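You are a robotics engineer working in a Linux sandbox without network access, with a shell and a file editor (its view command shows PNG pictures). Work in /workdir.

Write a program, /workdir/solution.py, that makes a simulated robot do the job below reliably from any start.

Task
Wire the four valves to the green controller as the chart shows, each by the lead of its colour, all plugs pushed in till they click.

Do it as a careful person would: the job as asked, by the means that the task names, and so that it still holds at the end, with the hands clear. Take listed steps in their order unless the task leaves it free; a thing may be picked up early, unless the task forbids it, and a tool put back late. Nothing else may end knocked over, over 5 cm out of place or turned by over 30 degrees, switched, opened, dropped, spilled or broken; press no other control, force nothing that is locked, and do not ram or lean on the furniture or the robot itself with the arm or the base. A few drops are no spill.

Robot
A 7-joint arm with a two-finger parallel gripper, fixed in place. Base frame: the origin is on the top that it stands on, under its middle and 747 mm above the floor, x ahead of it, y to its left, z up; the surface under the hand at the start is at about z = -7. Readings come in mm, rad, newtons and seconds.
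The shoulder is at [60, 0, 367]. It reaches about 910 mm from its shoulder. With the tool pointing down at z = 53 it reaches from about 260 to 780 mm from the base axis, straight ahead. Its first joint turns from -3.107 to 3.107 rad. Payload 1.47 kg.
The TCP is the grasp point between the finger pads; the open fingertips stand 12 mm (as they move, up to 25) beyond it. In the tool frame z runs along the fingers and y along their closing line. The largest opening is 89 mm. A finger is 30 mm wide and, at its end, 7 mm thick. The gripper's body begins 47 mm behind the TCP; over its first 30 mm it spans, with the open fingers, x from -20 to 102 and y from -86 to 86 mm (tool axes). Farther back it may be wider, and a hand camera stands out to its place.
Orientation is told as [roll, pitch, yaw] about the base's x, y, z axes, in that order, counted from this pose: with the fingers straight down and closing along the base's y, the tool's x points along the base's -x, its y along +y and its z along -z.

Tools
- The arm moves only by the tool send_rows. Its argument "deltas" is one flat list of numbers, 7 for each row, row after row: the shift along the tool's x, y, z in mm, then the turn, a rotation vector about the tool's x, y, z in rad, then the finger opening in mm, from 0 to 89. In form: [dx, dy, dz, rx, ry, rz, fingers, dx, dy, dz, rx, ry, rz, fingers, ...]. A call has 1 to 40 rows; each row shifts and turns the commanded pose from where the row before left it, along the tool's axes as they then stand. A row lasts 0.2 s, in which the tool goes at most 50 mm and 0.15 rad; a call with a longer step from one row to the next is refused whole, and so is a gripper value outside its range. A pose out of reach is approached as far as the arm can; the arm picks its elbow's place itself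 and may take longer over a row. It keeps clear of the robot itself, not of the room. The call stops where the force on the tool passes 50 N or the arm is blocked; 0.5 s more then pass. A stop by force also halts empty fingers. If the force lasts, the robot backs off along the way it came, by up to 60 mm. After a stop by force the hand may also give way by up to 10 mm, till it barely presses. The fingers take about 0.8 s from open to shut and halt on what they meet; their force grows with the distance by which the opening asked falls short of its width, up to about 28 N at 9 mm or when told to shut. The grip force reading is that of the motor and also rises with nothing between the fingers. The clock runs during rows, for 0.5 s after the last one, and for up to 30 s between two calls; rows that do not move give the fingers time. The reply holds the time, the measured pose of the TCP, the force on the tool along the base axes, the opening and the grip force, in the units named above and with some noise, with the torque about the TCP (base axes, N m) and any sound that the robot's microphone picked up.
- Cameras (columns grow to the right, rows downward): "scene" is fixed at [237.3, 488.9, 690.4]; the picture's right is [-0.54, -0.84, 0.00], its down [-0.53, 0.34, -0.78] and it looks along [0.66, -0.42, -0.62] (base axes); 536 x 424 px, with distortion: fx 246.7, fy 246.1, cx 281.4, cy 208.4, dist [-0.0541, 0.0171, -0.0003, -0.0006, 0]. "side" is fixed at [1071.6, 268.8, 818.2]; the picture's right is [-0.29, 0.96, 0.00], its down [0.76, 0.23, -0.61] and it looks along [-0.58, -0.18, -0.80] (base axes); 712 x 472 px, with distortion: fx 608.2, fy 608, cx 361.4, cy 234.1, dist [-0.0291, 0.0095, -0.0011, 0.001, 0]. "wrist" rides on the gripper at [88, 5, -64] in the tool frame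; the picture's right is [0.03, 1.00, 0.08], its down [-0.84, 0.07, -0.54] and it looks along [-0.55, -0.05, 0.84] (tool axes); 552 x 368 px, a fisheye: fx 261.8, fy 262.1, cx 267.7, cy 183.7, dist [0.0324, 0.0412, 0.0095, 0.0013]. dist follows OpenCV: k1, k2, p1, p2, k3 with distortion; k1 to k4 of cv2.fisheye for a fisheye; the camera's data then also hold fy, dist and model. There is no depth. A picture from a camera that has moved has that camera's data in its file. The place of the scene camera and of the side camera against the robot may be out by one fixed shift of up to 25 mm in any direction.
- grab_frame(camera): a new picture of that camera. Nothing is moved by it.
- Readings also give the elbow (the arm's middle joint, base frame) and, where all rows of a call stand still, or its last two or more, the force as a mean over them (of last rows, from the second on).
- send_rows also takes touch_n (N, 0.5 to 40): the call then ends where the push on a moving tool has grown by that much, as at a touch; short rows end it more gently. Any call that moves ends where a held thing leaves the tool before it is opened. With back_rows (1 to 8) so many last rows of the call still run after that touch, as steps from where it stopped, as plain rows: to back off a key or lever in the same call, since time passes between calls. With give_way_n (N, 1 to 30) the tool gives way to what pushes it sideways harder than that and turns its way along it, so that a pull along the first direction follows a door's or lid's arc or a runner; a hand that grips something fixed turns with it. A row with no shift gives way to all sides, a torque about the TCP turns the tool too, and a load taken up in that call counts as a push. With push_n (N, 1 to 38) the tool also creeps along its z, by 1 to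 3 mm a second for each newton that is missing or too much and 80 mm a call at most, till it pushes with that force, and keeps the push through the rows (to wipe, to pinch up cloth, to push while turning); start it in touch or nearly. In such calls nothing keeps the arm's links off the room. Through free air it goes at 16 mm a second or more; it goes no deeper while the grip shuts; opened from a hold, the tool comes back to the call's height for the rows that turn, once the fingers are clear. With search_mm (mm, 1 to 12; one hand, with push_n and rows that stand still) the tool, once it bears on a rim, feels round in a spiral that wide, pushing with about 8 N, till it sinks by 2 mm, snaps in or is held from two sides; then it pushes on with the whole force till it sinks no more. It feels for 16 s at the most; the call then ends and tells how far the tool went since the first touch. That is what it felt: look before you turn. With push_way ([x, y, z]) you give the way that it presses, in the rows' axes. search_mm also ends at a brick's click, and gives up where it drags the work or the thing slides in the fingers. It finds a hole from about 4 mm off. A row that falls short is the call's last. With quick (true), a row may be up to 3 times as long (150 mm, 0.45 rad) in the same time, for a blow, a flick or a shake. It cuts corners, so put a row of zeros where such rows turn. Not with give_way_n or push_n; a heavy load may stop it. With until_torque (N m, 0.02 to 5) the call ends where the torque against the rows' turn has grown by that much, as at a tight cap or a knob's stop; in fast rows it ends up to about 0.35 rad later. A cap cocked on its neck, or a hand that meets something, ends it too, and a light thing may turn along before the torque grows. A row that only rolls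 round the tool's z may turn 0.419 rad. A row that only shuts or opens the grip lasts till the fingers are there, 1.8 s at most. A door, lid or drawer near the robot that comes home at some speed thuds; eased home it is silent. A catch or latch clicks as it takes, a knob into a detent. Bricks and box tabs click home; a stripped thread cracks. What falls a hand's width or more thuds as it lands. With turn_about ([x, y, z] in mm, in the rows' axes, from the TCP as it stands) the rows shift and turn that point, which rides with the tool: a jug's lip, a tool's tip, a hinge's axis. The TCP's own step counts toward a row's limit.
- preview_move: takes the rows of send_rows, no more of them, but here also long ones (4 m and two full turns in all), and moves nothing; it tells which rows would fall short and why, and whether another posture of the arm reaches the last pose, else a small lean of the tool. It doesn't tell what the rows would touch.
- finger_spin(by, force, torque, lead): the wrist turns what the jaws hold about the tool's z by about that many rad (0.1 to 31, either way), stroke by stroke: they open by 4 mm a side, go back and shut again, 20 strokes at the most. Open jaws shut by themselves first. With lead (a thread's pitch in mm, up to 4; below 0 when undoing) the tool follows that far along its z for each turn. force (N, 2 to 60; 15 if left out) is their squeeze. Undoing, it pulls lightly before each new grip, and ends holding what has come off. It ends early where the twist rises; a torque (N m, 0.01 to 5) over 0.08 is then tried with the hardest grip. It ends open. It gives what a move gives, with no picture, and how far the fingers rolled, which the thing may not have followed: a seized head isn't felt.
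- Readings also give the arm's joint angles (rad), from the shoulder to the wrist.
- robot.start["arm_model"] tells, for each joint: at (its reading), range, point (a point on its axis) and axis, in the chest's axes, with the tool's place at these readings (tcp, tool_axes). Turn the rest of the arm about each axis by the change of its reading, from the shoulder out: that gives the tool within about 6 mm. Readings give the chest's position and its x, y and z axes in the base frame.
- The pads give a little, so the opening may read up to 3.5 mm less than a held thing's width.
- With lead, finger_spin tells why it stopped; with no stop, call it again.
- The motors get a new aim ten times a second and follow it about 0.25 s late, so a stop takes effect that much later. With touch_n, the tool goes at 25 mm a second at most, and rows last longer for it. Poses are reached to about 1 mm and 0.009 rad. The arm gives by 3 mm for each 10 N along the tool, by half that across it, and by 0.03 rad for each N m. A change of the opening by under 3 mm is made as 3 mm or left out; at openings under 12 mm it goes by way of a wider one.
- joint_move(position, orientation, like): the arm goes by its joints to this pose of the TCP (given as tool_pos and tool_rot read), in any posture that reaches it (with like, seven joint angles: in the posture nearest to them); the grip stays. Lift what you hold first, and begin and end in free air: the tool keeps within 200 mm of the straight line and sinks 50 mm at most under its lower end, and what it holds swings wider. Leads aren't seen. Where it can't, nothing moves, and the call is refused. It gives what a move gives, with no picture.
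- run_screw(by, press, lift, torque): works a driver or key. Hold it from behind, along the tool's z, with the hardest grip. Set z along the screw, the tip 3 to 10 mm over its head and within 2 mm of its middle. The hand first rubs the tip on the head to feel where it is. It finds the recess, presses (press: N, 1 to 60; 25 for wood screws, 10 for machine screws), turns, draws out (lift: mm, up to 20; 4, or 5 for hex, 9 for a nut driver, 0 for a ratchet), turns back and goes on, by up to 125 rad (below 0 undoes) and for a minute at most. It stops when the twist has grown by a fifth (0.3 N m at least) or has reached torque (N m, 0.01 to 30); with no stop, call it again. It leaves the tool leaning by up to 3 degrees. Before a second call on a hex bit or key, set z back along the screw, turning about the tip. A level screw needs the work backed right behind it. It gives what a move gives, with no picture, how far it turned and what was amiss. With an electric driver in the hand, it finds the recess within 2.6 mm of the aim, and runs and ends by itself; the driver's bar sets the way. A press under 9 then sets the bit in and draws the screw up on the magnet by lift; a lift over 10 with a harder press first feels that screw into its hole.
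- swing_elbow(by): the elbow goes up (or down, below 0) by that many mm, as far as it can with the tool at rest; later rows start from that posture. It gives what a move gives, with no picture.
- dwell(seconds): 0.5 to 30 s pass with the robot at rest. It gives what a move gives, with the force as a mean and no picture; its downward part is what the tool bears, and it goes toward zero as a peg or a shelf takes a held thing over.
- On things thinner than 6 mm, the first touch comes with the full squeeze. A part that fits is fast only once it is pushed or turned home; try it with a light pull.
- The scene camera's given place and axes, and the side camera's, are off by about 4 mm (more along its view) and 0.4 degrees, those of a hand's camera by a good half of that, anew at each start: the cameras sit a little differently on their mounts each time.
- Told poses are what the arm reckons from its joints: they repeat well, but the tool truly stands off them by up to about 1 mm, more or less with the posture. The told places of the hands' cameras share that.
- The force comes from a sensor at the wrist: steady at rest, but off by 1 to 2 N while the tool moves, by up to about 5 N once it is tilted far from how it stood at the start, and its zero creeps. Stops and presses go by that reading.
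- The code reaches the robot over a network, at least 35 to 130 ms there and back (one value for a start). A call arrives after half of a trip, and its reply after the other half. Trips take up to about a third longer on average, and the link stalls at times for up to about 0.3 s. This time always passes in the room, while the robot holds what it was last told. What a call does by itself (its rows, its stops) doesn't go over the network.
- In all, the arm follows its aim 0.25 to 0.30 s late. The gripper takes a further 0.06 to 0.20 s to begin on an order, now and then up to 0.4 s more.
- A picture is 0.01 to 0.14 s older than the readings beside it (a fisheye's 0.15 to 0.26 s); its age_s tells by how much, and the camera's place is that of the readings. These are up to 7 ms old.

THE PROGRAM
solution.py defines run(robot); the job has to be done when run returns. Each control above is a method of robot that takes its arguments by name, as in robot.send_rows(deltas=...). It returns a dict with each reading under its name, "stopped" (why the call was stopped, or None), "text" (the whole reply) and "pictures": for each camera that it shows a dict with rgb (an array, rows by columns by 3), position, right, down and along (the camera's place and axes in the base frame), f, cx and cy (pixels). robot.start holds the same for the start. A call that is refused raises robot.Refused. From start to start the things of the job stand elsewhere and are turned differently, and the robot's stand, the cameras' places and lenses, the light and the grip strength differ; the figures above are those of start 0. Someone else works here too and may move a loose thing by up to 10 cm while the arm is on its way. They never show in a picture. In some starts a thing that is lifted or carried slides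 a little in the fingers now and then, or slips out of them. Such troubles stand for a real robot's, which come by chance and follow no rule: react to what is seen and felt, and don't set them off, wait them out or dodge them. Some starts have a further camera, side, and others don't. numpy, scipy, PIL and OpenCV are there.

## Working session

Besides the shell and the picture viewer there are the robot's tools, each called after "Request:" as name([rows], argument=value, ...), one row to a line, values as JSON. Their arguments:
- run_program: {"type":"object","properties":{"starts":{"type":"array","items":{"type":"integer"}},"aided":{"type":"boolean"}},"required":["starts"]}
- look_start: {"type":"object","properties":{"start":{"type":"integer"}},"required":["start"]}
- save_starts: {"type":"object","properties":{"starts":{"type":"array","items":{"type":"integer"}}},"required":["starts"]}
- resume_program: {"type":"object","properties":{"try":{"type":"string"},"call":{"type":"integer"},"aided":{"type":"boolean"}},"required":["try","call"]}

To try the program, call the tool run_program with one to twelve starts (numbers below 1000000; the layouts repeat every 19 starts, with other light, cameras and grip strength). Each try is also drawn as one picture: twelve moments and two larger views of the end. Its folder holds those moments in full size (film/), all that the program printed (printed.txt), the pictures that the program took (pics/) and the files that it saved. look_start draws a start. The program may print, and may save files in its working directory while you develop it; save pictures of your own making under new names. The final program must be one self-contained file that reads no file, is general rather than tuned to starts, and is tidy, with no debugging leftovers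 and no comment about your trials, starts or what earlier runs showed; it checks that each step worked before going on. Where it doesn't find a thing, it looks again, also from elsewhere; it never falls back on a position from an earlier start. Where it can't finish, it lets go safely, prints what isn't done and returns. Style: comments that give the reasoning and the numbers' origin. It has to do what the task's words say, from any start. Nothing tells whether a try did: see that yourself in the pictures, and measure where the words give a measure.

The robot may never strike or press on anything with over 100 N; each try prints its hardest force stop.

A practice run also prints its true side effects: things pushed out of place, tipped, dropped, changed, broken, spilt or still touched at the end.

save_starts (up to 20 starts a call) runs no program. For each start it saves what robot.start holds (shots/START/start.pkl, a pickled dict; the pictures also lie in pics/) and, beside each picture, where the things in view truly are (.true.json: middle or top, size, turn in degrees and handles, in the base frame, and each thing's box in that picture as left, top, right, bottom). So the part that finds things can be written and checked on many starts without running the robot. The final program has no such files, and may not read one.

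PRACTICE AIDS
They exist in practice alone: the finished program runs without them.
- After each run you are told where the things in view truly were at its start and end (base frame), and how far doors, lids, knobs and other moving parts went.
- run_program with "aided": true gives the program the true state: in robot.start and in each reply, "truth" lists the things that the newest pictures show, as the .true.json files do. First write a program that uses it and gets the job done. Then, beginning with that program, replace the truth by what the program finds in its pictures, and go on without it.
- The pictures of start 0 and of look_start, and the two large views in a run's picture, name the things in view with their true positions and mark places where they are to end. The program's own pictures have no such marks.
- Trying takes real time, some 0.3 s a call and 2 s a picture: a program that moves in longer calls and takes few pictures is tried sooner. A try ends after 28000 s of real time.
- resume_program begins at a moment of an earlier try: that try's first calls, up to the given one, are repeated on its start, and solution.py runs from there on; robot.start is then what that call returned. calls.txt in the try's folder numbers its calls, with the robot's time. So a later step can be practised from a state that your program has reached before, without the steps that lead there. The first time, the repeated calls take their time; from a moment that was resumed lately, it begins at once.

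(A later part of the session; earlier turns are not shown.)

```bash
cd /workdir && ls && wc -l src/*.py && cat src/h_job.py
```

```text
__pycache__
build.sh
dev
pics
runs
shots
solution.py
src
start0
  170 src/a_geom.py
   99 src/b_arm.py
  116 src/c_board.py
   28 src/d_colour.py
  123 src/e_chart.py
  150 src/f_plugs.py
  255 src/g_plan.py
  493 src/h_job.py
 1434 total
# --------------------------------------------------------------------- job

SNAG = 5.0            # a carried lead pulls with under 1 N, and the reading strays by about 2
GRIP_HOLDS = 28.0     # at more, a plug slides between the pads
HARDEST_PUSH = 42.0   # push fits take up to about 35 N
RELEASED = 21.0       # an opening that frees a plug and still keeps off its neighbours
# How to feel for a socket: degrees to tip the plug and mm to go aside.  The pads centre a plug sideways, but
# the cord's weight may have tipped it between them, and 6 degrees move the pin's end by 3 mm.
PROBES = ((0, 0), (-6, 0), (6, 0), (-12, 0), (12, 0), (-3, 2.6), (-3, -2.6), (3, -2.6), (3, 2.6))
MOST_ROUNDS = 80      # of looking and acting; eight are the least
PATIENCE = 24         # rounds without a click, after which the job is given up


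def backed_off(seat, by=60.0):
    """Drawn back along the fingers, till a seated plug's cord is out from between them."""
    return seat.shifted(-by * seat.axes[:, 2])


class Job:
    def __init__(self, robot):
        self.arm = Arm(robot)
        self.board = self.chart = self.chart_at_first = self.wiring = None
        self.table_heights = []   # as seen, and as felt at each grasp
        self.clicked = set()    # sockets whose plug has clicked and has been seen there since
        self.way_back = []      # poses that lead to where the held thing was taken
        self.way_out = []       # and those that lead up from there
        self.stalled = 0        # rounds since the last click
        self.tried = defaultdict(list)   # by colour, the places where a plug was to be laid in these rounds
        self.misses = dict.fromkeys(COLOURS, 0)   # grasps of its plug since that was last laid out

    # ---- looking

    def over_board(self, along, outward, up, turn, lean):
        return Pose(self.board.point(along, outward, up), self.board.heading + deg(turn), deg(lean))

    def look_from(self, *where):
        pose = self.over_board(*where)
        while self.chart and pose.place[2] < 350 and grazes(self.chart, self.arm.pose, pose):
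            pose = pose.shifted(10 * UP)
        while slack(pose) < 25:
            pose = pose.shifted(5 * unit((SHOULDER - pose.place) * FLAT))
        self.arm.feel(pose)   # a view from short of there serves as well
        return self.arm.look()

    def untwist(self, pose):
        """Elbow up and wrist straight: from there the hand can turn furthest both ways."""
        self.arm.swing(pose, [0.0, 0.0, 0.0, 2.0, 0.0, 1.2, -np.pi / 2])

    def measure_board(self):
        arm = self.arm
        arm.go(arm.pose.shifted((400 - arm.place[2]) * UP))
        for place in ([480.0, 120, 380], [480.0, 220, 380], [540.0, 40, 380], [420.0, 160, 320]):
            self.untwist(Pose(np.array(place), np.pi / 2, deg(8)))
            rough = find_socket_pattern(arm.look())
            if rough is None:
                continue
            self.board = Board(rough)
            # The hand turns and leans widely, which sets the camera's own error apart from the sockets' places.
            views = [self.look_from(*where) for where in (
                (190, -55, 140, 0, 15), (0, -55, 140, 0, 15), (-160, -40, 140, 0, 12), (-150, 0, 160, 20, -25),
                (120, 0, 160, 20, -25), (160, -20, 160, 70, 20), (-40, 0, 160, -70, 5))]
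            try:
                sockets, arm.mount_error = fit_sockets(views, rough)
            except Trouble as trouble:
                print(f"Looking again: {trouble}.")
                continue
            self.board = Board(sockets)
            self.table_heights = [self.board.origin[2]]
            return views
        raise Trouble("the valve board was not found")

    def chart_views(self):
        """Views towards the chart, which faces the board across the leads; each is taken only when it is asked for."""
        for along, outward in ((30, -150), (130, -170), (-70, -170), (30, -60)):
            yield self.look_from(along, outward, 250, 0, -50)

    def read_chart(self, board_views):
        for view in self.chart_views():
            self.chart = find_chart(view, self.board.origin[2])
            try:
                if self.chart:
                    return read_wiring(self.chart, view, self.board, board_views)
            except Trouble as trouble:
                print(f"Looking again: {trouble}.")
        raise Trouble("the chart could not be read")

    def follow_chart(self):
        """The chart stands loose, so its place is checked before the hand goes near it."""
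        for view in self.chart_views():
            chart = self.chart if self.chart.still_there(view) else find_chart(view, self.board.origin[2])
            if chart:
                self.chart = chart
                return

    def survey(self):
        self.arm.opening = OPEN
        start = self.over_board(80, -150, 250, 0, 0)
        self.arm.feel(start)
        self.untwist(start)
        self.follow_chart()
        views = [self.look_from(along, outward, 250, 0, 25)
                 for along, outward in ((-110, -150), (-170, -300), (220, -300), (130, -150))]
        self.arm.go(start)
        scene = Scene(views, self.board, self.chart, np.median(self.table_heights))
        if any(len(scene.loose[colour]) < len(self.open_sockets(colour)) for colour in COLOURS):
            # A finger or a cord hides a plug.  With the hand turned towards either end they hide other places.
            views += [self.look_from(along, outward, 250, turn, 35) for along, outward, turn in (
                (-30, -200, 70), (-110, -290, 70), (170, -290, -70), (70, -200, -70))]
            self.arm.go(start)
            self.untwist(start)
            scene = Scene(views, self.board, self.chart, np.median(self.table_heights))
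        return scene

    def plugs_seen(self):
        """For each socket, how much of a plug of the right colour is seen to stand in it, from the labels' side."""
        self.arm.go(self.over_board(0, -60, 250, 0, 0))
        views = [self.look_from(along, 20, 210, 20, -30) for along in (-210, -140, -20, 110)]
        self.arm.go(self.over_board(0, -100, 280, 0, 0))
        shares = {}
        for colour, sockets in self.wiring.items():
            for index in sockets:
                body = self.board.sockets[index] + np.outer(np.arange(2.0, PLUG_LENGTH - 3), UP)[None]
                shares[index] = np.mean([view.sample(body, view.colours[colour]) > PLUG_COLOUR
                                         for view in views if view.shows(body).all()] or 0)
        return shares

    # ---- taking hold and letting go

    def reaches(self, grasp, *then):
        return self.arm.can_go(replace(self.arm.pose, heading=grasp.heading), *grasp.way_out[::-1], grasp.pose, *then)

    def approach(self, grasp):
        """Come down with shut fingers, so that no loop of cord gets between them, and look."""
        _, hover, gate = grasp.way_out
        self.arm.opening = 0.0
        # Turned first, while the elbow is still ahead of the shoulder; else the first joint winds up to its limit.
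        self.arm.go(replace(self.arm.pose, heading=gate.heading), gate)
        self.arm.go(hover, step=15)
        return self.arm.look()

    def close_on(self, scene, grasp):
        """Feel down to the table, come off it again, and shut."""
        arm = self.arm
        self.way_out = grasp.way_out
        arm.go(grasp.way_out[0], touch=SNAG)
        arm.fingers(grasp.opening)
        if not arm.feel(grasp.pose.shifted(5 * UP), grasp.pose.shifted(-3 * UP), touch=4, step=2):
            early = arm.place[2] - grasp.pose.place[2]
            if early > CORD_WIDTH + 1:
                raise Trouble("a finger landed on something")
            if abs(grasp.corner[2] + early - scene.table) < CORD_WIDTH - 1:   # any more is a cord under a finger
                self.table_heights.append(grasp.corner[2] + early)
        arm.nudge(0.8 * UP)
        self.way_back = [arm.pose.shifted(3 * UP)]
        arm.fingers(0)

    def carry(self, *poses):
        for pose in poses:
            self.arm.go(pose, touch=SNAG)
            self.way_back.insert(0, pose)

    def let_go(self):
        """Lay down what is still held where it was taken, and lift the hand clear."""
        arm = self.arm
        if self.way_back and arm.width > 1:
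            arm.feel(*self.way_back, touch=2 * SNAG)
        arm.fingers(max(arm.opening, arm.width + 6, 16))
        if self.way_out and np.linalg.norm((arm.place - self.way_out[0].place) * FLAT) < 10:
            arm.feel(*(pose for pose in self.way_out[:2] if pose.place[2] > arm.place[2]), touch=SNAG)
        self.way_back, self.way_out = [], []
        if arm.place[2] < 170:
            above = arm.pose.shifted(30 * UP)
            arm.feel(above, Pose(within_reach(arm.place, 200), above.heading, 0.0), touch=2 * SNAG)

    def take_plug(self, scene, plug, grasp):
        """Take the plug, and tell how it sits in the tool frame."""
        arm = self.arm
        view = self.approach(grasp)
        outline = outline_at(view, plug.colour, plug.middle)
        if outline is None:
            raise Trouble(f"the {plug.colour} plug is no longer where it was seen")
        middle = view.at_height(view.pixel(view.origin + outline.ray), plug.middle[2])
        normal, aside = np.cross(outline.ray, outline.way), np.cross(UP, plug.way)
        way = unit(plug.way - (plug.way @ normal) / (aside @ normal) * aside)   # swung round into the outline's plane
        if np.linalg.norm(middle - plug.middle) > 8 or way @ plug.way < 0.96:
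            raise Trouble(f"the {plug.colour} plug has moved")
        self.close_on(scene, scene.plug_grasp(Plug(plug.colour, middle, way), grasp.lean, grasp.opening, grasp.side))
        if abs(arm.width - 2 * scene.radius) > 1.5:
            raise Trouble(f"the fingers closed to {arm.width:.1f} mm, which is not just a plug")
        middle = middle + (np.median(self.table_heights) - scene.table) * UP
        return Plug(plug.colour, (middle - arm.place) @ arm.axes * [1, 0, 1], unit(way @ arm.axes * [1, 0, 1]))

    def look_at_held(self, held):
        """The held plug, moved along itself to where the camera sees it."""
        arm, scale = self.arm, self.board.scale
        view = arm.look()
        face = face_ahead(view, Plug(held.colour, arm.place + arm.axes @ held.middle, arm.axes @ held.way),
                          PLUG_WIDTH * scale / 2)
        if face is None or abs(face - PLUG_LENGTH * scale / 2) > 7 or arm.width < PLUG_WIDTH * scale - 2:
            raise Trouble(f"the {held.colour} plug has slipped in the fingers")
        return replace(held, middle=held.middle + (face - PLUG_LENGTH * scale / 2) * held.way)

    # ---- moving a plug to a better place

    def lay_ways(self, scene, holds, other_end, choosy):
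        """Grasps on the cord, each with a way that lifts the plug, swings it over a free place and draws it out there."""
        for hold in holds:
            grasps = list(scene.cord_grasps(hold, choosy))
            layings = scene.best_layings(hold, other_end, self.tried[hold.plug.colour]) if grasps else []
            hanging = min(hold.length, 160)   # lifted any higher, the cord would swing its other plug round
            lift = (20 + 0.7 * hanging) * UP
            for grasp in grasps:
                for laying in layings:
                    drop = Grasp(scene.setting_down(hold, laying.place), grasp.heading + laying.turn, grasp.lean / 2,
                                 grasp.opening)
                    poses = [grasp.pose.shifted(np.maximum(lift - (hold.place[2] - scene.table) * UP, 0)),
                             drop.pose.shifted(lift + 0.5 * hanging * unit(laying.plug.middle - laying.place)), drop.pose]
                    if scene.has_room(drop) and all(scene.clearance(pose, CORD_WIDTH) > 4
                                                    for pose in steps_through(poses, 20.0, 0.2)):
                        yield hold, laying, grasp, poses, drop
                        break

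    def lay_out(self, scene, holds, other_end, choosy):
        arm = self.arm
        for hold, laying, grasp, poses, drop in self.lay_ways(scene, holds, other_end, choosy):
            if self.reaches(grasp, *poses):
                break
        else:
            return False
        colour, steps = hold.plug.colour, np.arange(-4.0, 5)
        self.tried[colour].append(laying.plug.middle)
        view = self.approach(grasp)
        if view.sample(grid(hold.place, EAST, NORTH, steps, steps), view.colours[colour]).max() < PLUG_COLOUR:
            raise Trouble(f"the {colour} cord is no longer where it was seen")
        self.close_on(scene, grasp)
        if not 1 < arm.width < 1.4 * CORD_WIDTH:
            raise Trouble(f"the fingers closed to {arm.width:.1f} mm, which is not one cord")
        self.carry(*poses[:2], drop.pose.shifted(20 * UP))
        arm.feel(drop.pose, touch=3)   # a plug that hangs close to the fingers meets the table before them
        self.way_back, self.way_out = [], drop.way_out
        self.let_go()
        return True

    # ---- plugging in

    def way_to_socket(self, held, grasp, index):
        """The pose in which the held plug's face rests on the socket, and the way to above it."""
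        arm, board = self.arm, self.board
        socket, gate = board.sockets[index], grasp.way_out[2]
        face = held.middle + held.way * PLUG_LENGTH * board.scale / 2
        stage = within_reach(socket - 120 * board.outward, 225)   # the loops of finished leads stand up to 130 high
        # A wrist that has rolled over to lean far out has to roll back as it rights itself; one that has not, must not.
        early = deg([35, 0] if arm.joints[4] > 1.5 else [0, 35])
        for turn, first in itertools.product(deg([0, 20, 35, 50, -20]), early):
            seat = Pose(socket, board.heading + turn, -np.arctan2(held.way[0], held.way[2]))
            seat = seat.shifted(-seat.axes @ face)
            way = [Pose(gate.place - 40 * UP, gate.heading + first, grasp.lean / 3), Pose(stage, seat.heading, 0.0),
                   seat.shifted(30 * UP)]
            if arm.can_go(*way, seat.shifted(-10 * UP), backed_off(seat, 70)):
                return seat, way
        raise Trouble("no way to the socket was found")

    def press(self, goal, gripped):
        """Push straight down, step by step, and ease off again.  Tells where the plug is: home, part way or on the rim."""
        arm = self.arm
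        rest, clicks, outcome = arm.force, arm.clicks, "part way"
        loads, heights = [], []

        def centring():
            """Under load the arm strays sideways.  A gripped plug tells that as a force, 1 N for each 0.15 mm."""
            return (0.15 * (arm.force - rest) if gripped else 0.8 * (goal - arm.place)) * FLAT

        for _ in range(30):
            load, off = arm.force[2] - rest[2], arm.place - goal
            loads.append(max([load, *loads]))
            heights.append(off[2])
            sunk = np.interp(4.0, loads, heights) - off[2]
            if arm.clicks > clicks:
                arm.nudge(-1.5 * UP)   # the click comes just before the bottom
                outcome = "home"
            elif gripped and load > 10 and sunk < min(0.14 * (load - 5), 2.5):
                outcome = "on the rim"   # in a socket it sinks by about 0.25 mm for each newton
            elif not gripped and load > HARDEST_PUSH and off[2] < 0.8:
                outcome = "home"   # it had clicked unheard: before its click a plug stands 2 to 3 mm higher
            if outcome != "part way" or load > (GRIP_HOLDS if gripped else HARDEST_PUSH) or off[2] < -2:
                break
            arm.nudge(centring() - 1.5 * UP)
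        for _ in range(5):
            if arm.force[2] - rest[2] > 4:
                arm.nudge(centring() + 0.35 * (arm.force[2] - rest[2]) * UP)
        return outcome

    def insert(self, index, seat):
        """Push the held plug in; True if it clicks.  The socket takes a pin that is up to 2 mm off, else feel around."""
        arm = self.arm
        between_pads = self.board.sockets[index] + 20 * UP
        for tip, aside in PROBES:
            goal = seat.tipped(deg(tip), between_pads).shifted(aside * seat.axes[:, 1])
            if goal.lean < deg(-60):   # the camera would near the table
                continue
            above = goal.shifted((PIN_LENGTH + 6) * UP)
            arm.go(above, touch=SNAG)
            arm.feel(goal.shifted((PIN_LENGTH + 1) * UP), touch=2, step=2)
            outcome = self.press(goal.place, gripped=True)
            if outcome == "part way" and not self.pin_is_caught():
                raise Trouble("the plug has slid in the fingers beside its socket")
            if outcome != "on the rim":
                return outcome == "home"
            arm.go(above, step=5)
        raise Trouble("the pin does not go into the socket")

    def pin_is_caught(self):
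        """A pin in its socket lets the hand follow a sideways shift by a fifth.  A loose one must not be let go here."""
        arm, places = self.arm, []
        aside = arm.axes[:, 1]
        for shift in (2.5, -5.0, 2.5):
            arm.nudge(shift * aside)
            places.append(arm.place @ aside)
        return places[0] - places[1] < 2.2

    def press_by_shoulder(self, index, heading):
        """With the fingertips on the plug's back, either side of its cord, the push does not hang on friction."""
        arm = self.arm
        goal = Pose(self.board.sockets[index] + (PLUG_LENGTH * self.board.scale + FINGER_REACH) * UP, heading, 0.0)
        arm.go(goal.shifted((PIN_LENGTH + 2) * UP), touch=SNAG)
        arm.fingers(CORD_WIDTH + 2)
        outcome = self.press(goal.place, gripped=False)
        arm.nudge(2 * UP)
        arm.fingers(RELEASED)
        return outcome == "home"

    def finish_plug(self, index, seat, home):
        """Let go of a plug that stands in its socket, press it home if it is not, and draw the hand away."""
        arm = self.arm
        self.way_back = []
        arm.fingers(RELEASED)
        if home or any(self.press_by_shoulder(index, seat.heading) for _ in range(2)):
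            self.clicked.add(index)
        arm.go(backed_off(seat), touch=SNAG)
        arm.go(Pose(within_reach(arm.place, 240), seat.heading, 0.0), step=15)
        if index not in self.clicked:
            raise Trouble("the plug did not click")

    def plug_in(self, scene, plug, grasp, index):
        held = self.take_plug(scene, plug, grasp)
        self.carry(*grasp.way_out[:2])
        held = self.look_at_held(held)
        seat, way = self.way_to_socket(held, grasp, index)
        self.carry(*way)
        seat = seat.shifted(seat.axes @ (held.middle - self.look_at_held(held).middle))   # it may have slid on the way
        self.finish_plug(index, seat, self.insert(index, seat))

    def press_again(self, index):
        """Go back to a plug that stands in its socket but has not clicked."""
        seat = Pose(self.board.sockets[index] + PLUG_LENGTH * UP, self.board.heading + deg(20), deg(-33))
        seat = seat.shifted(-FINGER_REACH * seat.axes[:, 2])
        self.arm.opening = RELEASED
        self.arm.go(Pose(within_reach(backed_off(seat).place, 240), seat.heading, 0.0))
        self.arm.go(backed_off(seat), seat, touch=SNAG)
        self.finish_plug(index, seat, False)

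    # ---- the whole job

    def open_sockets(self, colour):
        return [index for index in self.wiring[colour] if index not in self.clicked]

    def pairs(self, scene, colour):
        """The lead's loose plugs, each with its socket; first the one that drags the other least."""
        board, sockets = self.board, self.open_sockets(colour)
        plugs = sorted(scene.loose[colour][:len(sockets)], key=lambda plug: plug.middle @ board.along)
        if len(plugs) < 2:
            return [(plug, min(sockets, key=lambda i: np.linalg.norm(board.sockets[i] - plug.middle))) for plug in plugs]
        spans = [np.linalg.norm(board.sockets[i] - other.middle) for i, other in zip(sockets, plugs[::-1])]
        return [(plugs[i], sockets[i]) for i in np.argsort(spans)]

    def ends(self, scene, colour):
        """The lead's plugs, as far as they are seen loose or known to be seated."""
        return [plug for plug, _ in self.pairs(scene, colour)] + [
            Plug(colour, self.board.sockets[index] + PLUG_LENGTH / 2 * UP, -UP, seated=True)
            for index in self.wiring[colour] if index in self.clicked]

    def try_pressing(self, scene, colour):
        """A plug that is neither loose nor has clicked may stand in its socket."""
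        if len(self.ends(scene, colour)) == 2 or self.misses[colour] >= 2:
            return False
        seen = self.plugs_seen()
        index = max(self.open_sockets(colour), key=seen.get)
        if seen[index] < 0.9:   # a plug that only lies there does not fill the place from all sides
            return False
        self.misses[colour] += 1
        self.press_again(index)
        return True

    def try_plugging(self, scene, pairs, choosy):
        for plug, index in pairs:
            if self.misses[plug.colour] >= 2:   # then it is laid anew first
                continue
            for grasp in filter(self.reaches, scene.plug_grasps(plug, choosy)):
                self.misses[plug.colour] += 1
                self.plug_in(scene, plug, grasp, index)
                return True
        return False

    def try_laying(self, scene, pairs, choosy):
        for plug, _ in pairs:
            self.misses[plug.colour] = 0
            other_end = next((end for end in self.ends(scene, plug.colour) if end is not plug), None)
            if self.lay_out(scene, scene.holds_behind(plug, choosy), other_end, choosy):
                return True
        return False

    def try_drawing_out(self, scene, colour):
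        """A plug that is hidden or shut in is drawn out by the cord, which is followed from its other end."""
        return any(self.lay_out(scene, scene.holds_beyond(end), end, False) for end in self.ends(scene, colour)[-1:])

    def act(self, scene, colours):
        """Do the best thing that can be done: for the first lead, if that is easy; else whatever gets a plug in."""
        if self.try_pressing(scene, colours[0]):
            return
        pairs = [self.pairs(scene, colour) for colour in colours]
        if self.stalled < 2 and (self.try_plugging(scene, pairs[0][:1 + self.stalled], choosy=True)
                                 or self.try_laying(scene, pairs[0][:1], choosy=True)):
            return
        if self.try_plugging(scene, itertools.chain(*pairs), choosy=False):
            return
        for colour, its_pairs in zip(colours, pairs):
            if self.try_laying(scene, its_pairs, choosy=False) or self.try_drawing_out(scene, colour):
                return
        raise Trouble("no lead can be taken as it lies")

    def wire(self):
        order, everything = [], set(range(len(self.board.sockets)))
        for _ in range(MOST_ROUNDS):
            before = set(self.clicked)
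            try:
                scene = self.survey()
                # Finished leads loop out over the table, so the plugs that lie nearest to the board go first.
                order = order or sorted(COLOURS, key=lambda colour: min(
                    (self.board.distance(plug.middle) for plug in scene.loose[colour]), default=np.inf))
                # A lead that gives trouble for four rounds waits for the next, which may be in its way.
                self.act(scene, np.roll(list(filter(self.open_sockets, order)), -(self.stalled // 4)).tolist())
            except Trouble as trouble:
                print(f"Looking again: {trouble}.")
                self.let_go()
            self.stalled += 1
            for index in self.clicked - before:
                order.sort(key=lambda colour: index not in self.wiring[colour])   # its other end comes next
                self.stalled = self.misses[order[0]] = 0
                self.tried.clear()
            if self.clicked == everything:
                self.clicked = {index for index, share in self.plugs_seen().items() if share > 0.3}   # cords hide parts
            if self.clicked == everything or self.stalled == PATIENCE:
                return

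    def push_chart_back(self):
        """A cord that has caught in the chart drags it towards the board.  Push it back, corner by corner."""
        arm = self.arm
        for _ in range(4):
            self.untwist(self.over_board(80, -100, 280, 0, 0))
            self.follow_chart()
            ahead = (self.chart.corners - self.chart_at_first.corners) @ self.chart.front
            if ahead.max() < 20:
                return
            here, there = self.chart.corners[ahead.argmax()], self.chart_at_first.corners[ahead.argmax()]
            # At the foot, so that it cannot tip; with the camera along it, clear of both the chart and the valves.
            push = Grasp(here + 25 * self.chart.front + 10 * UP, heading_of(-self.chart.right), deg(15), 0.0)
            arm.opening = 0.0
            arm.go(push.pose.shifted(170 * UP))
            arm.go(push.pose, touch=SNAG)
            arm.feel(replace(push, corner=there + 10 * UP).pose, touch=2 * SNAG)
            arm.go(arm.pose.shifted(210 * UP), touch=SNAG)
            arm.fingers(OPEN)

    def do(self):
        self.wiring = self.read_chart(self.measure_board())
        self.chart_at_first = self.chart
        self.wire()
        self.push_chart_back()

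    def report(self):
        left = [colour for colour in COLOURS if self.wiring is None or self.open_sockets(colour)]
        print(f"Not done: these leads are not plugged in at both ends: {', '.join(left)}." if left else
              "Done: all eight plugs have clicked and are seen in their sockets.")


def run(robot):
    job = Job(robot)
    try:
        job.do()
    except (Trouble, robot.Refused) as trouble:
        print(f"Stopping: {trouble}.")
        job.let_go()
    job.report()
```

```bash
cd /workdir && cat src/a_geom.py src/b_arm.py src/c_board.py src/d_colour.py
```

```text
"""Wire four valves to the controller as the chart shows.

The sockets face up and the plugs lie flat, so each plug has to be turned by a
right angle.  The hand takes it leaning far forward over its cord and then
leans back until the pin points down.  All measuring is done with the wrist
camera, whose mounting error is worked out from views of the eight sockets.

Lengths are in mm, forces in N, angles in rad; places are in the base frame.
"""
import itertools
from collections import defaultdict
from dataclasses import dataclass, replace

import cv2
import numpy as np
from scipy import ndimage
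from scipy.optimize import least_squares, linear_sum_assignment
from scipy.spatial import cKDTree
from scipy.spatial.transform import Rotation

deg = np.radians
UP = np.array([0.0, 0.0, 1.0])
FLAT = 1 - UP                               # times a vector, its level part
FINGERS_DOWN = np.diag([-1.0, 1.0, -1.0])   # the tool's axes at roll = pitch = yaw = 0
COLOURS = ("red", "yellow", "green", "blue")


class Trouble(Exception):
    """A step did not have the effect that it should have had."""


# ---------------------------------------------------------------- geometry

def unit(v):
    v = np.asarray(v, float)
    return v / np.linalg.norm(v, axis=-1, keepdims=True)


def level(heading):
    """The level unit vector with this heading."""
    return np.array([np.cos(heading), np.sin(heading), 0.0])


def heading_of(v):
    return float(np.arctan2(v[1], v[0]))


def wrap(angle):
    return (angle + np.pi) % (2 * np.pi) - np.pi


def rotation(vector):
    return cv2.Rodrigues(np.asarray(vector, float))[0]


def turn_of(matrix):
    return Rotation.from_matrix(matrix).as_rotvec()


@dataclass
class Pose:
    """The TCP's place, with the camera towards `heading` and the fingers leaning that way from straight down."""
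    place: np.ndarray
    heading: float   # not wrapped, so that it also tells which way round the wrist turns
    lean: float

    @property
    def axes(self):
        ahead = level(self.heading)
        z = ahead * np.sin(self.lean) - UP * np.cos(self.lean)
        x = ahead * np.cos(self.lean) + UP * np.sin(self.lean)
        return np.column_stack([x, np.cross(z, x), z])

    def shifted(self, by):
        return Pose(self.place + by, self.heading, self.lean)

    def tipped(self, by, about):
        """Leaning that much more, with the point `about` kept in its place."""
        tipped = Pose(about, self.heading, self.lean + by)
        return tipped.shifted(tipped.axes @ ((self.place - about) @ self.axes))

    def steps_to(self, goal, mm, rad):
        """Even steps to another pose, none longer than given."""
        shift, turn, tip = goal.place - self.place, goal.heading - self.heading, goal.lean - self.lean
        count = int(np.ceil(max(np.linalg.norm(shift) / mm, np.hypot(turn, tip) / rad, 1)))
        return [Pose(self.place + part * shift, self.heading + part * turn, self.lean + part * tip)
                for part in np.arange(1, count + 1) / count]


def steps_through(poses, mm, rad):
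    return [step for pose, goal in zip(poses, poses[1:]) for step in pose.steps_to(goal, mm, rad)]


def box_distance(points, boxes):
    """The distance of points from the nearest of some boxes, each given by its lowest and highest corner."""
    return np.min([np.linalg.norm(points - np.clip(points, low, high), axis=-1) for low, high in boxes], axis=0)


def grid(origin, across, along, cols, rows):
    """Points of a plane, laid out like the pixels of a picture."""
    return origin + cols[None, :, None] * across + rows[:, None, None] * along


def meet(origins, rays):
    """The point nearest to all rays."""
    across = [np.eye(3) - np.outer(r, r) for r in rays]
    return np.linalg.lstsq(sum(across), sum(a @ o for a, o in zip(across, origins)), rcond=None)[0]


class View:
    """A wrist picture with the fisheye camera that took it."""

    def __init__(self, picture, tcp, tool_axes):
        self.rgb = np.asarray(picture["rgb"], np.float32)
        self.colours, self.brightness = colour_strengths(self.rgb)
        self.tcp, self.tool_axes = tcp, tool_axes
        self.told_origin = np.array(picture["position"], float)
        self.told_axes = np.column_stack([picture["right"], picture["down"], picture["along"]])
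        self.origin, self.axes = self.told_origin, self.told_axes
        self.focal = np.array([picture["f"], picture["fy"]], float)
        self.middle = np.array([picture["cx"], picture["cy"]]) - 0.5   # counted from the first pixel's middle
        self.dist = np.array(picture["dist"], float)

    def remount(self, error):
        """Correct the told pose by the mounting error: a shift and a turn in the tool frame."""
        self.origin = self.told_origin + self.tool_axes @ error[:3]
        self.axes = rotation(self.tool_axes @ error[3:]) @ self.told_axes
        return self

    def _bend(self, angle):
        return angle * np.polyval([*self.dist[::-1], 1.0], angle * angle)

    def pixel(self, points):
        local = (np.asarray(points, float) - self.origin) @ self.axes
        radius = np.hypot(local[..., 0], local[..., 1]) + 1e-9
        scale = self._bend(np.arctan2(radius, local[..., 2])) / radius
        return self.middle + self.focal * local[..., :2] * scale[..., None]

    def ray(self, pixels):
        flat = (np.asarray(pixels, float) - self.middle) / self.focal
        radius = np.linalg.norm(flat, axis=-1, keepdims=True) + 1e-9
        angles = np.linspace(0.0, 1.5, 600)
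        angle = np.interp(radius, self._bend(angles), angles)
        return np.concatenate([flat / radius * np.sin(angle), np.cos(angle)], -1) @ self.axes.T

    def at_height(self, pixels, z):
        ray = self.ray(pixels)
        return self.origin + ray * ((z - self.origin[2]) / ray[..., 2])[..., None]

    def shows(self, points, margin=3):
        pixel = self.pixel(points)
        size = np.array(self.rgb.shape[1::-1])
        return np.all((pixel >= margin) & (pixel <= size - 1 - margin), axis=-1)

    def open_fingers(self):
        """A mask of what the wide open fingers cover."""
        mask = np.zeros(self.rgb.shape[:2], np.uint8)
        for side in (-1, 1):
            corners = np.array(list(itertools.product((-15.5, 15.5), (44 * side, 53 * side), (12.5, -30))))
            pixels = self.pixel(self.tcp + corners @ self.tool_axes.T)
            cv2.fillConvexPoly(mask, cv2.convexHull(pixels.round().astype(np.int32)), 1)
        return mask

    def sample(self, points, image=None):
        """The picture (or an image made from it) at a grid of points in the room."""
        pixel = self.pixel(points).astype(np.float32)
        image = self.rgb if image is None else image
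        return cv2.remap(image, pixel[..., 0], pixel[..., 1], cv2.INTER_LINEAR)


# --------------------------------------------------------------------- arm

ROW_MM, ROW_RAD, ROWS_A_CALL = 45.0, 0.13, 40   # just inside the limits of send_rows
OPEN = 89.0
SHOULDER = np.array([60.0, 0.0, 367.0])
WRIST_BACK, WRIST_ASIDE, ARM_LENGTH = 247.0, 76.0, 649.0   # from the TCP and from the shoulder, by the arm's model


def slack(pose):
    """How far the arm is from being straight.  An elbow that passes through straight does not come back by rows."""
    x, y, z = (pose.place - SHOULDER) @ pose.axes
    return ARM_LENGTH - np.hypot(np.hypot(x, y) - WRIST_ASIDE, z - WRIST_BACK)


class Arm:
    """Moves to poses given in the base frame, and keeps the newest readings."""

    def __init__(self, robot):
        self.robot = robot
        self.mount_error = np.zeros(6)
        self.opening = OPEN
        self.clicks = 0
        self.pose = Pose(np.zeros(3), 0.0, 0.0)
        self._read(robot.start)

    def _read(self, reply, way=()):
        self.reply = reply
        self.place = np.array(reply["tool_pos"], float)
        self.axes = Rotation.from_euler("xyz", reply["tool_rot"]).as_matrix() @ FINGERS_DOWN
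        self.force = np.array(reply.get("mean force", reply["ft_force"]), float)
        self.width = float(reply["gripper_width"])
        self.joints = np.array(reply["joint angles"], float)
        self.heard = " ".join(line for line in reply["text"].splitlines() if line.startswith("heard"))
        self.clicks += "snap" in self.heard or "click" in self.heard
        near = min(way, key=lambda pose: np.abs(pose.axes - self.axes).sum(), default=self.pose).heading
        heading = near + wrap(heading_of(np.cross(UP, self.axes[:, 1])) - near)
        self.pose = Pose(self.place, heading, np.arctan2(self.axes[2, 0], -self.axes[2, 2]))

    def _rows(self, way):
        rows, place, axes = [], self.place, self.axes
        askew = turn_of(self.pose.axes.T @ axes)   # any sideways tilt is taken out bit by bit
        for pose in way:
            askew = askew * max(0.0, 1 - 0.015 / (np.linalg.norm(askew) + 1e-9))
            goal = pose.axes @ rotation(askew)
            rows.append([*(axes.T @ (pose.place - place)), *turn_of(axes.T @ goal), self.opening])
            place, axes = pose.place, goal
        return rows

    def _send(self, rows, way=(), touch=None):
        rows = rows + [[0.0] * 6 + [self.opening]] * 2   # the arm lags; two still rows also give a mean force
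        options = {} if touch is None else {"touch_n": float(touch)}
        for first in range(0, len(rows), ROWS_A_CALL):
            deltas = np.ravel(rows[first:first + ROWS_A_CALL]).tolist()
            self._read(self.robot.send_rows(deltas=deltas, **options), way)
            if self.reply["stopped"]:
                return False
        return True

    def feel(self, *poses, touch=None, step=ROW_MM):
        """Go through these poses.  False where a touch or anything else stopped the tool."""
        if any(slack(pose) < 7 for pose in poses):
            raise Trouble("that is out of reach")
        way = steps_through([self.pose, *poses], step, ROW_RAD)
        return self._send(self._rows(way), way, touch)

    def go(self, *poses, **how):
        if not self.feel(*poses, **how) or np.linalg.norm(self.place - poses[-1].place) > 10:
            raise Trouble(f"the hand did not get through ({self.reply['stopped']})")

    def nudge(self, shift):
        """Shift the commanded place, which under load is not the measured one."""
        self._send([[*(self.axes.T @ shift), 0.0, 0.0, 0.0, self.opening]])

    def fingers(self, opening):
        self.opening = min(float(opening), OPEN)
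        self.nudge(np.zeros(3))

    def can_go(self, *poses):
        """The preview is asked in rows as fine as it takes: in long ones it may find a posture that the arm misses."""
        if min(map(slack, poses)) < 25:
            return False
        ways = (steps_through([self.pose, *poses], ROW_MM * times, ROW_RAD * times) for times in itertools.count(1))
        rows = self._rows(next(way for way in ways if len(way) <= ROWS_A_CALL))
        return "would fall short" not in self.robot.preview_move(deltas=np.ravel(rows).tolist())["text"]

    def swing(self, pose, like):
        """Go by the joints into the posture nearest to `like`."""
        angles = Rotation.from_matrix(pose.axes @ FINGERS_DOWN).as_euler("xyz")
        try:
            self._read(self.robot.joint_move(position=pose.place.tolist(), orientation=angles.tolist(), like=like), [pose])
        except self.robot.Refused:
            self.go(pose)

    def look(self):
        self._read(self.robot.dwell(seconds=0.5))   # a picture is up to 0.26 s old, and the arm sways a little
        picture = self.robot.grab_frame(camera="wrist")["pictures"]["wrist"]
        return View(picture, self.place, self.axes).remount(self.mount_error)


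# ------------------------------------------------------------------- board

# The sockets as measured in wrist pictures: along the row, towards the labels, above the
# table.  The outer four are on the valves, the inner four on the controller.  This is only
# the pattern that is searched for; each socket is then measured by itself.
SOCKET_PATTERN = np.array([[-231, -4.6, 81.5], [-148, -4.6, 81.5], [-50, 0, 57.6], [-16.7, 0, 57.6],
                           [16.7, 0, 57.6], [50, 0, 57.6], [148, -4.6, 81.5], [231, -4.6, 81.5]])
VALVES, STATIONS = [0, 1, 6, 7], [2, 3, 4, 5]
EAST, NORTH = level(0.0), level(np.pi / 2)


def hole_contrast(grey, mm):
    """How much darker each pixel is than the darkest part of a ring 7 mm around it (holes are 6 mm wide)."""
    radius = round(7 / mm)
    ring = cv2.circle(np.zeros((2 * radius + 1,) * 2, np.uint8), (radius, radius), radius, 1)
    smooth = cv2.GaussianBlur(grey, (0, 0), 1 / mm)
    return cv2.erode(smooth, ring) - smooth


def find_socket_pattern(view):
    """Rough places of the eight sockets from one picture, or None.  The table is near z = 0."""
    top = SOCKET_PATTERN[0, 2]
    points = grid(top * UP, EAST, NORTH, np.arange(50.0, 950), np.arange(-450.0, 450))
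    contrast = hole_contrast(view.sample(points).mean(2), 1.0)
    peaks = (contrast == cv2.dilate(contrast, np.ones((9, 9)))) & (contrast > 8)
    holes = points[peaks][np.argsort(-contrast[peaks])[:250]]
    if len(holes) < 7:
        return None
    tree = cKDTree(view.pixel(holes))
    best, best_miss = None, 14.0   # pixels over all eight, of which one hidden socket takes 5
    for first, last in itertools.permutations(holes, 2):
        scale = np.linalg.norm(last - first) / np.ptp(SOCKET_PATTERN[:, 0])
        if not 0.85 < scale < 1.15:
            continue
        along = unit(last - first)
        frame = np.array([along, np.cross(UP, along), UP])
        sockets = first + scale * (SOCKET_PATTERN - SOCKET_PATTERN[0]) @ frame
        miss = np.minimum(tree.query(view.pixel(sockets))[0], 5.0).sum()
        # The controller's top is pale on the labels' side of the row and dark green on the other.
        pale, dark = (view.sample(sockets[None, STATIONS] + side * 22 * frame[1]).mean() for side in (0.5, -1))
        if miss < best_miss and pale > dark:
            best, best_miss = sockets, miss
    return best


def find_hole(view, near, reach):
    """The pixel of the middle of a socket's hole within `reach` of a point, or None."""
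    steps = np.arange(-reach - 8, reach + 8.1, 0.5)
    points = grid(near, EAST, NORTH, steps, steps)
    if not view.shows(near, 15):
        return None
    grey = view.sample(points).mean(2)
    contrast = hole_contrast(grey, 0.5) * (np.linalg.norm(points - near, axis=2) < reach)
    depth = contrast.max()
    if depth < 12:   # grey levels; the grain stays under this
        return None
    middle = points[np.unravel_index(contrast.argmax(), contrast.shape)]
    for _ in range(3):
        radius = np.linalg.norm(points - middle, axis=2)
        around = np.median(grey[(radius > 5.5) & (radius < 7.5)])
        weight = np.clip(around - grey - 0.3 * depth, 1e-6, 0.4 * depth) * (radius < 5.5)
        middle = np.tensordot(weight, points) / weight.sum()
    return view.pixel(middle)


def fit_sockets(views, rough):
    """The sockets and the camera's mounting error that agree best with all views."""
    sockets, error = rough, np.zeros(6)
    told_within = np.r_[[2.5] * 3, [0.004] * 3]   # stated accuracy of the hand camera's pose

    def misses(values):
        for view in views:
            view.remount(values[24:])
        seen = [(view.pixel(values[3 * i:3 * i + 3]) - pixel) / 0.5 for view, i, pixel in sightings]
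        return np.r_[np.ravel(seen), values[24:] / told_within]

    for reach in (13.0, 6.0, 3.0):   # the first stays under half the distance of two stations
        sightings = [(view, i, find_hole(view.remount(error), socket, reach))
                     for view in views for i, socket in enumerate(sockets)]
        sightings = [s for s in sightings if s[2] is not None]
        if np.bincount([i for _, i, _ in sightings], minlength=8).min() < 2:
            raise Trouble("a socket was not seen from two sides")
        fit = least_squares(misses, np.r_[sockets.ravel(), error], loss="soft_l1", f_scale=2.0,
                            x_scale=np.r_[np.ones(24), told_within])
        sockets, error = fit.x[:24].reshape(8, 3), fit.x[24:]
    if np.median(np.abs(misses(fit.x))) > 1.5:
        raise Trouble("the views of the sockets disagree")
    return sockets, error


class Board:
    """The valve board.  Its own axes run along the row, towards the labels, and up from the table."""

    # Boxes round the plate, the pipe, the controller and the two pairs of valves, as measured in wrist pictures.
    PARTS = np.array([[(-282, -85, 0), (282, 51, 8)], [(-300, -78, 0), (300, -46, 44)], [(-72, -35, 0), (72, 39, 58)],
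                      [(-261, -46, 0), (-118, 26, 82)], [(118, -46, 0), (261, 26, 82)]])

    def __init__(self, sockets):
        self.sockets = sockets
        self.along = unit((sockets[7] - sockets[0]) * [1, 1, 0])
        self.outward = np.cross(UP, self.along)
        self.frame = np.array([self.along, self.outward, UP])
        self.heading = heading_of(self.outward)
        self.scale = np.linalg.norm(sockets[7] - sockets[0]) / np.ptp(SOCKET_PATTERN[:, 0])
        self.origin = (sockets - self.scale * SOCKET_PATTERN @ self.frame).mean(0)

    def point(self, along, outward, up):
        return self.origin + np.array([along, outward, up]) @ self.frame

    def local(self, points):
        return (points - self.origin) @ self.frame.T

    def distance(self, points):
        return box_distance(self.local(points), self.scale * self.PARTS)


# ----------------------------------------------------------------- colours

# Hue in degrees of each lead once the picture's cast is taken out, and how far it may stray.
HUES = {"red": (0, 22), "yellow": (47, 18), "green": (138, 35), "blue": (222, 25)}
CORD_COLOUR, PLUG_COLOUR = 0.14, 0.3   # least saturations: a thin cord is paled by the blur


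def balanced(rgb):
    """The picture with the table's grey as (1, 1, 1): the table fills most of its brighter half."""
    grey = rgb.mean(2)
    return rgb / np.median(rgb[grey >= np.median(grey)], axis=0).astype(np.float32)


def colour_strengths(rgb):
    """For each lead colour, the saturation of the pixels that have its hue; and the brightness of all."""
    hue, saturation, value = cv2.split(cv2.cvtColor(cv2.GaussianBlur(balanced(rgb), (0, 0), 0.6), cv2.COLOR_RGB2HSV))
    # Saturation is the same in light and shade, but near black it is mere grain.
    strength = saturation * np.minimum(value / 0.3, 1)
    return {colour: strength * (np.abs((hue - middle + 180) % 360 - 180) < spread)
            for colour, (middle, spread) in HUES.items()}, value


def blobs(mask, least):
    """The pixels (column, row) of each connected part of a mask that has at least so many."""
    count, labels, stats, _ = cv2.connectedComponentsWithStats(mask.astype(np.uint8))
    return [np.argwhere(labels == i)[:, ::-1] for i in range(1, count) if stats[i, cv2.CC_STAT_AREA] >= least]
```

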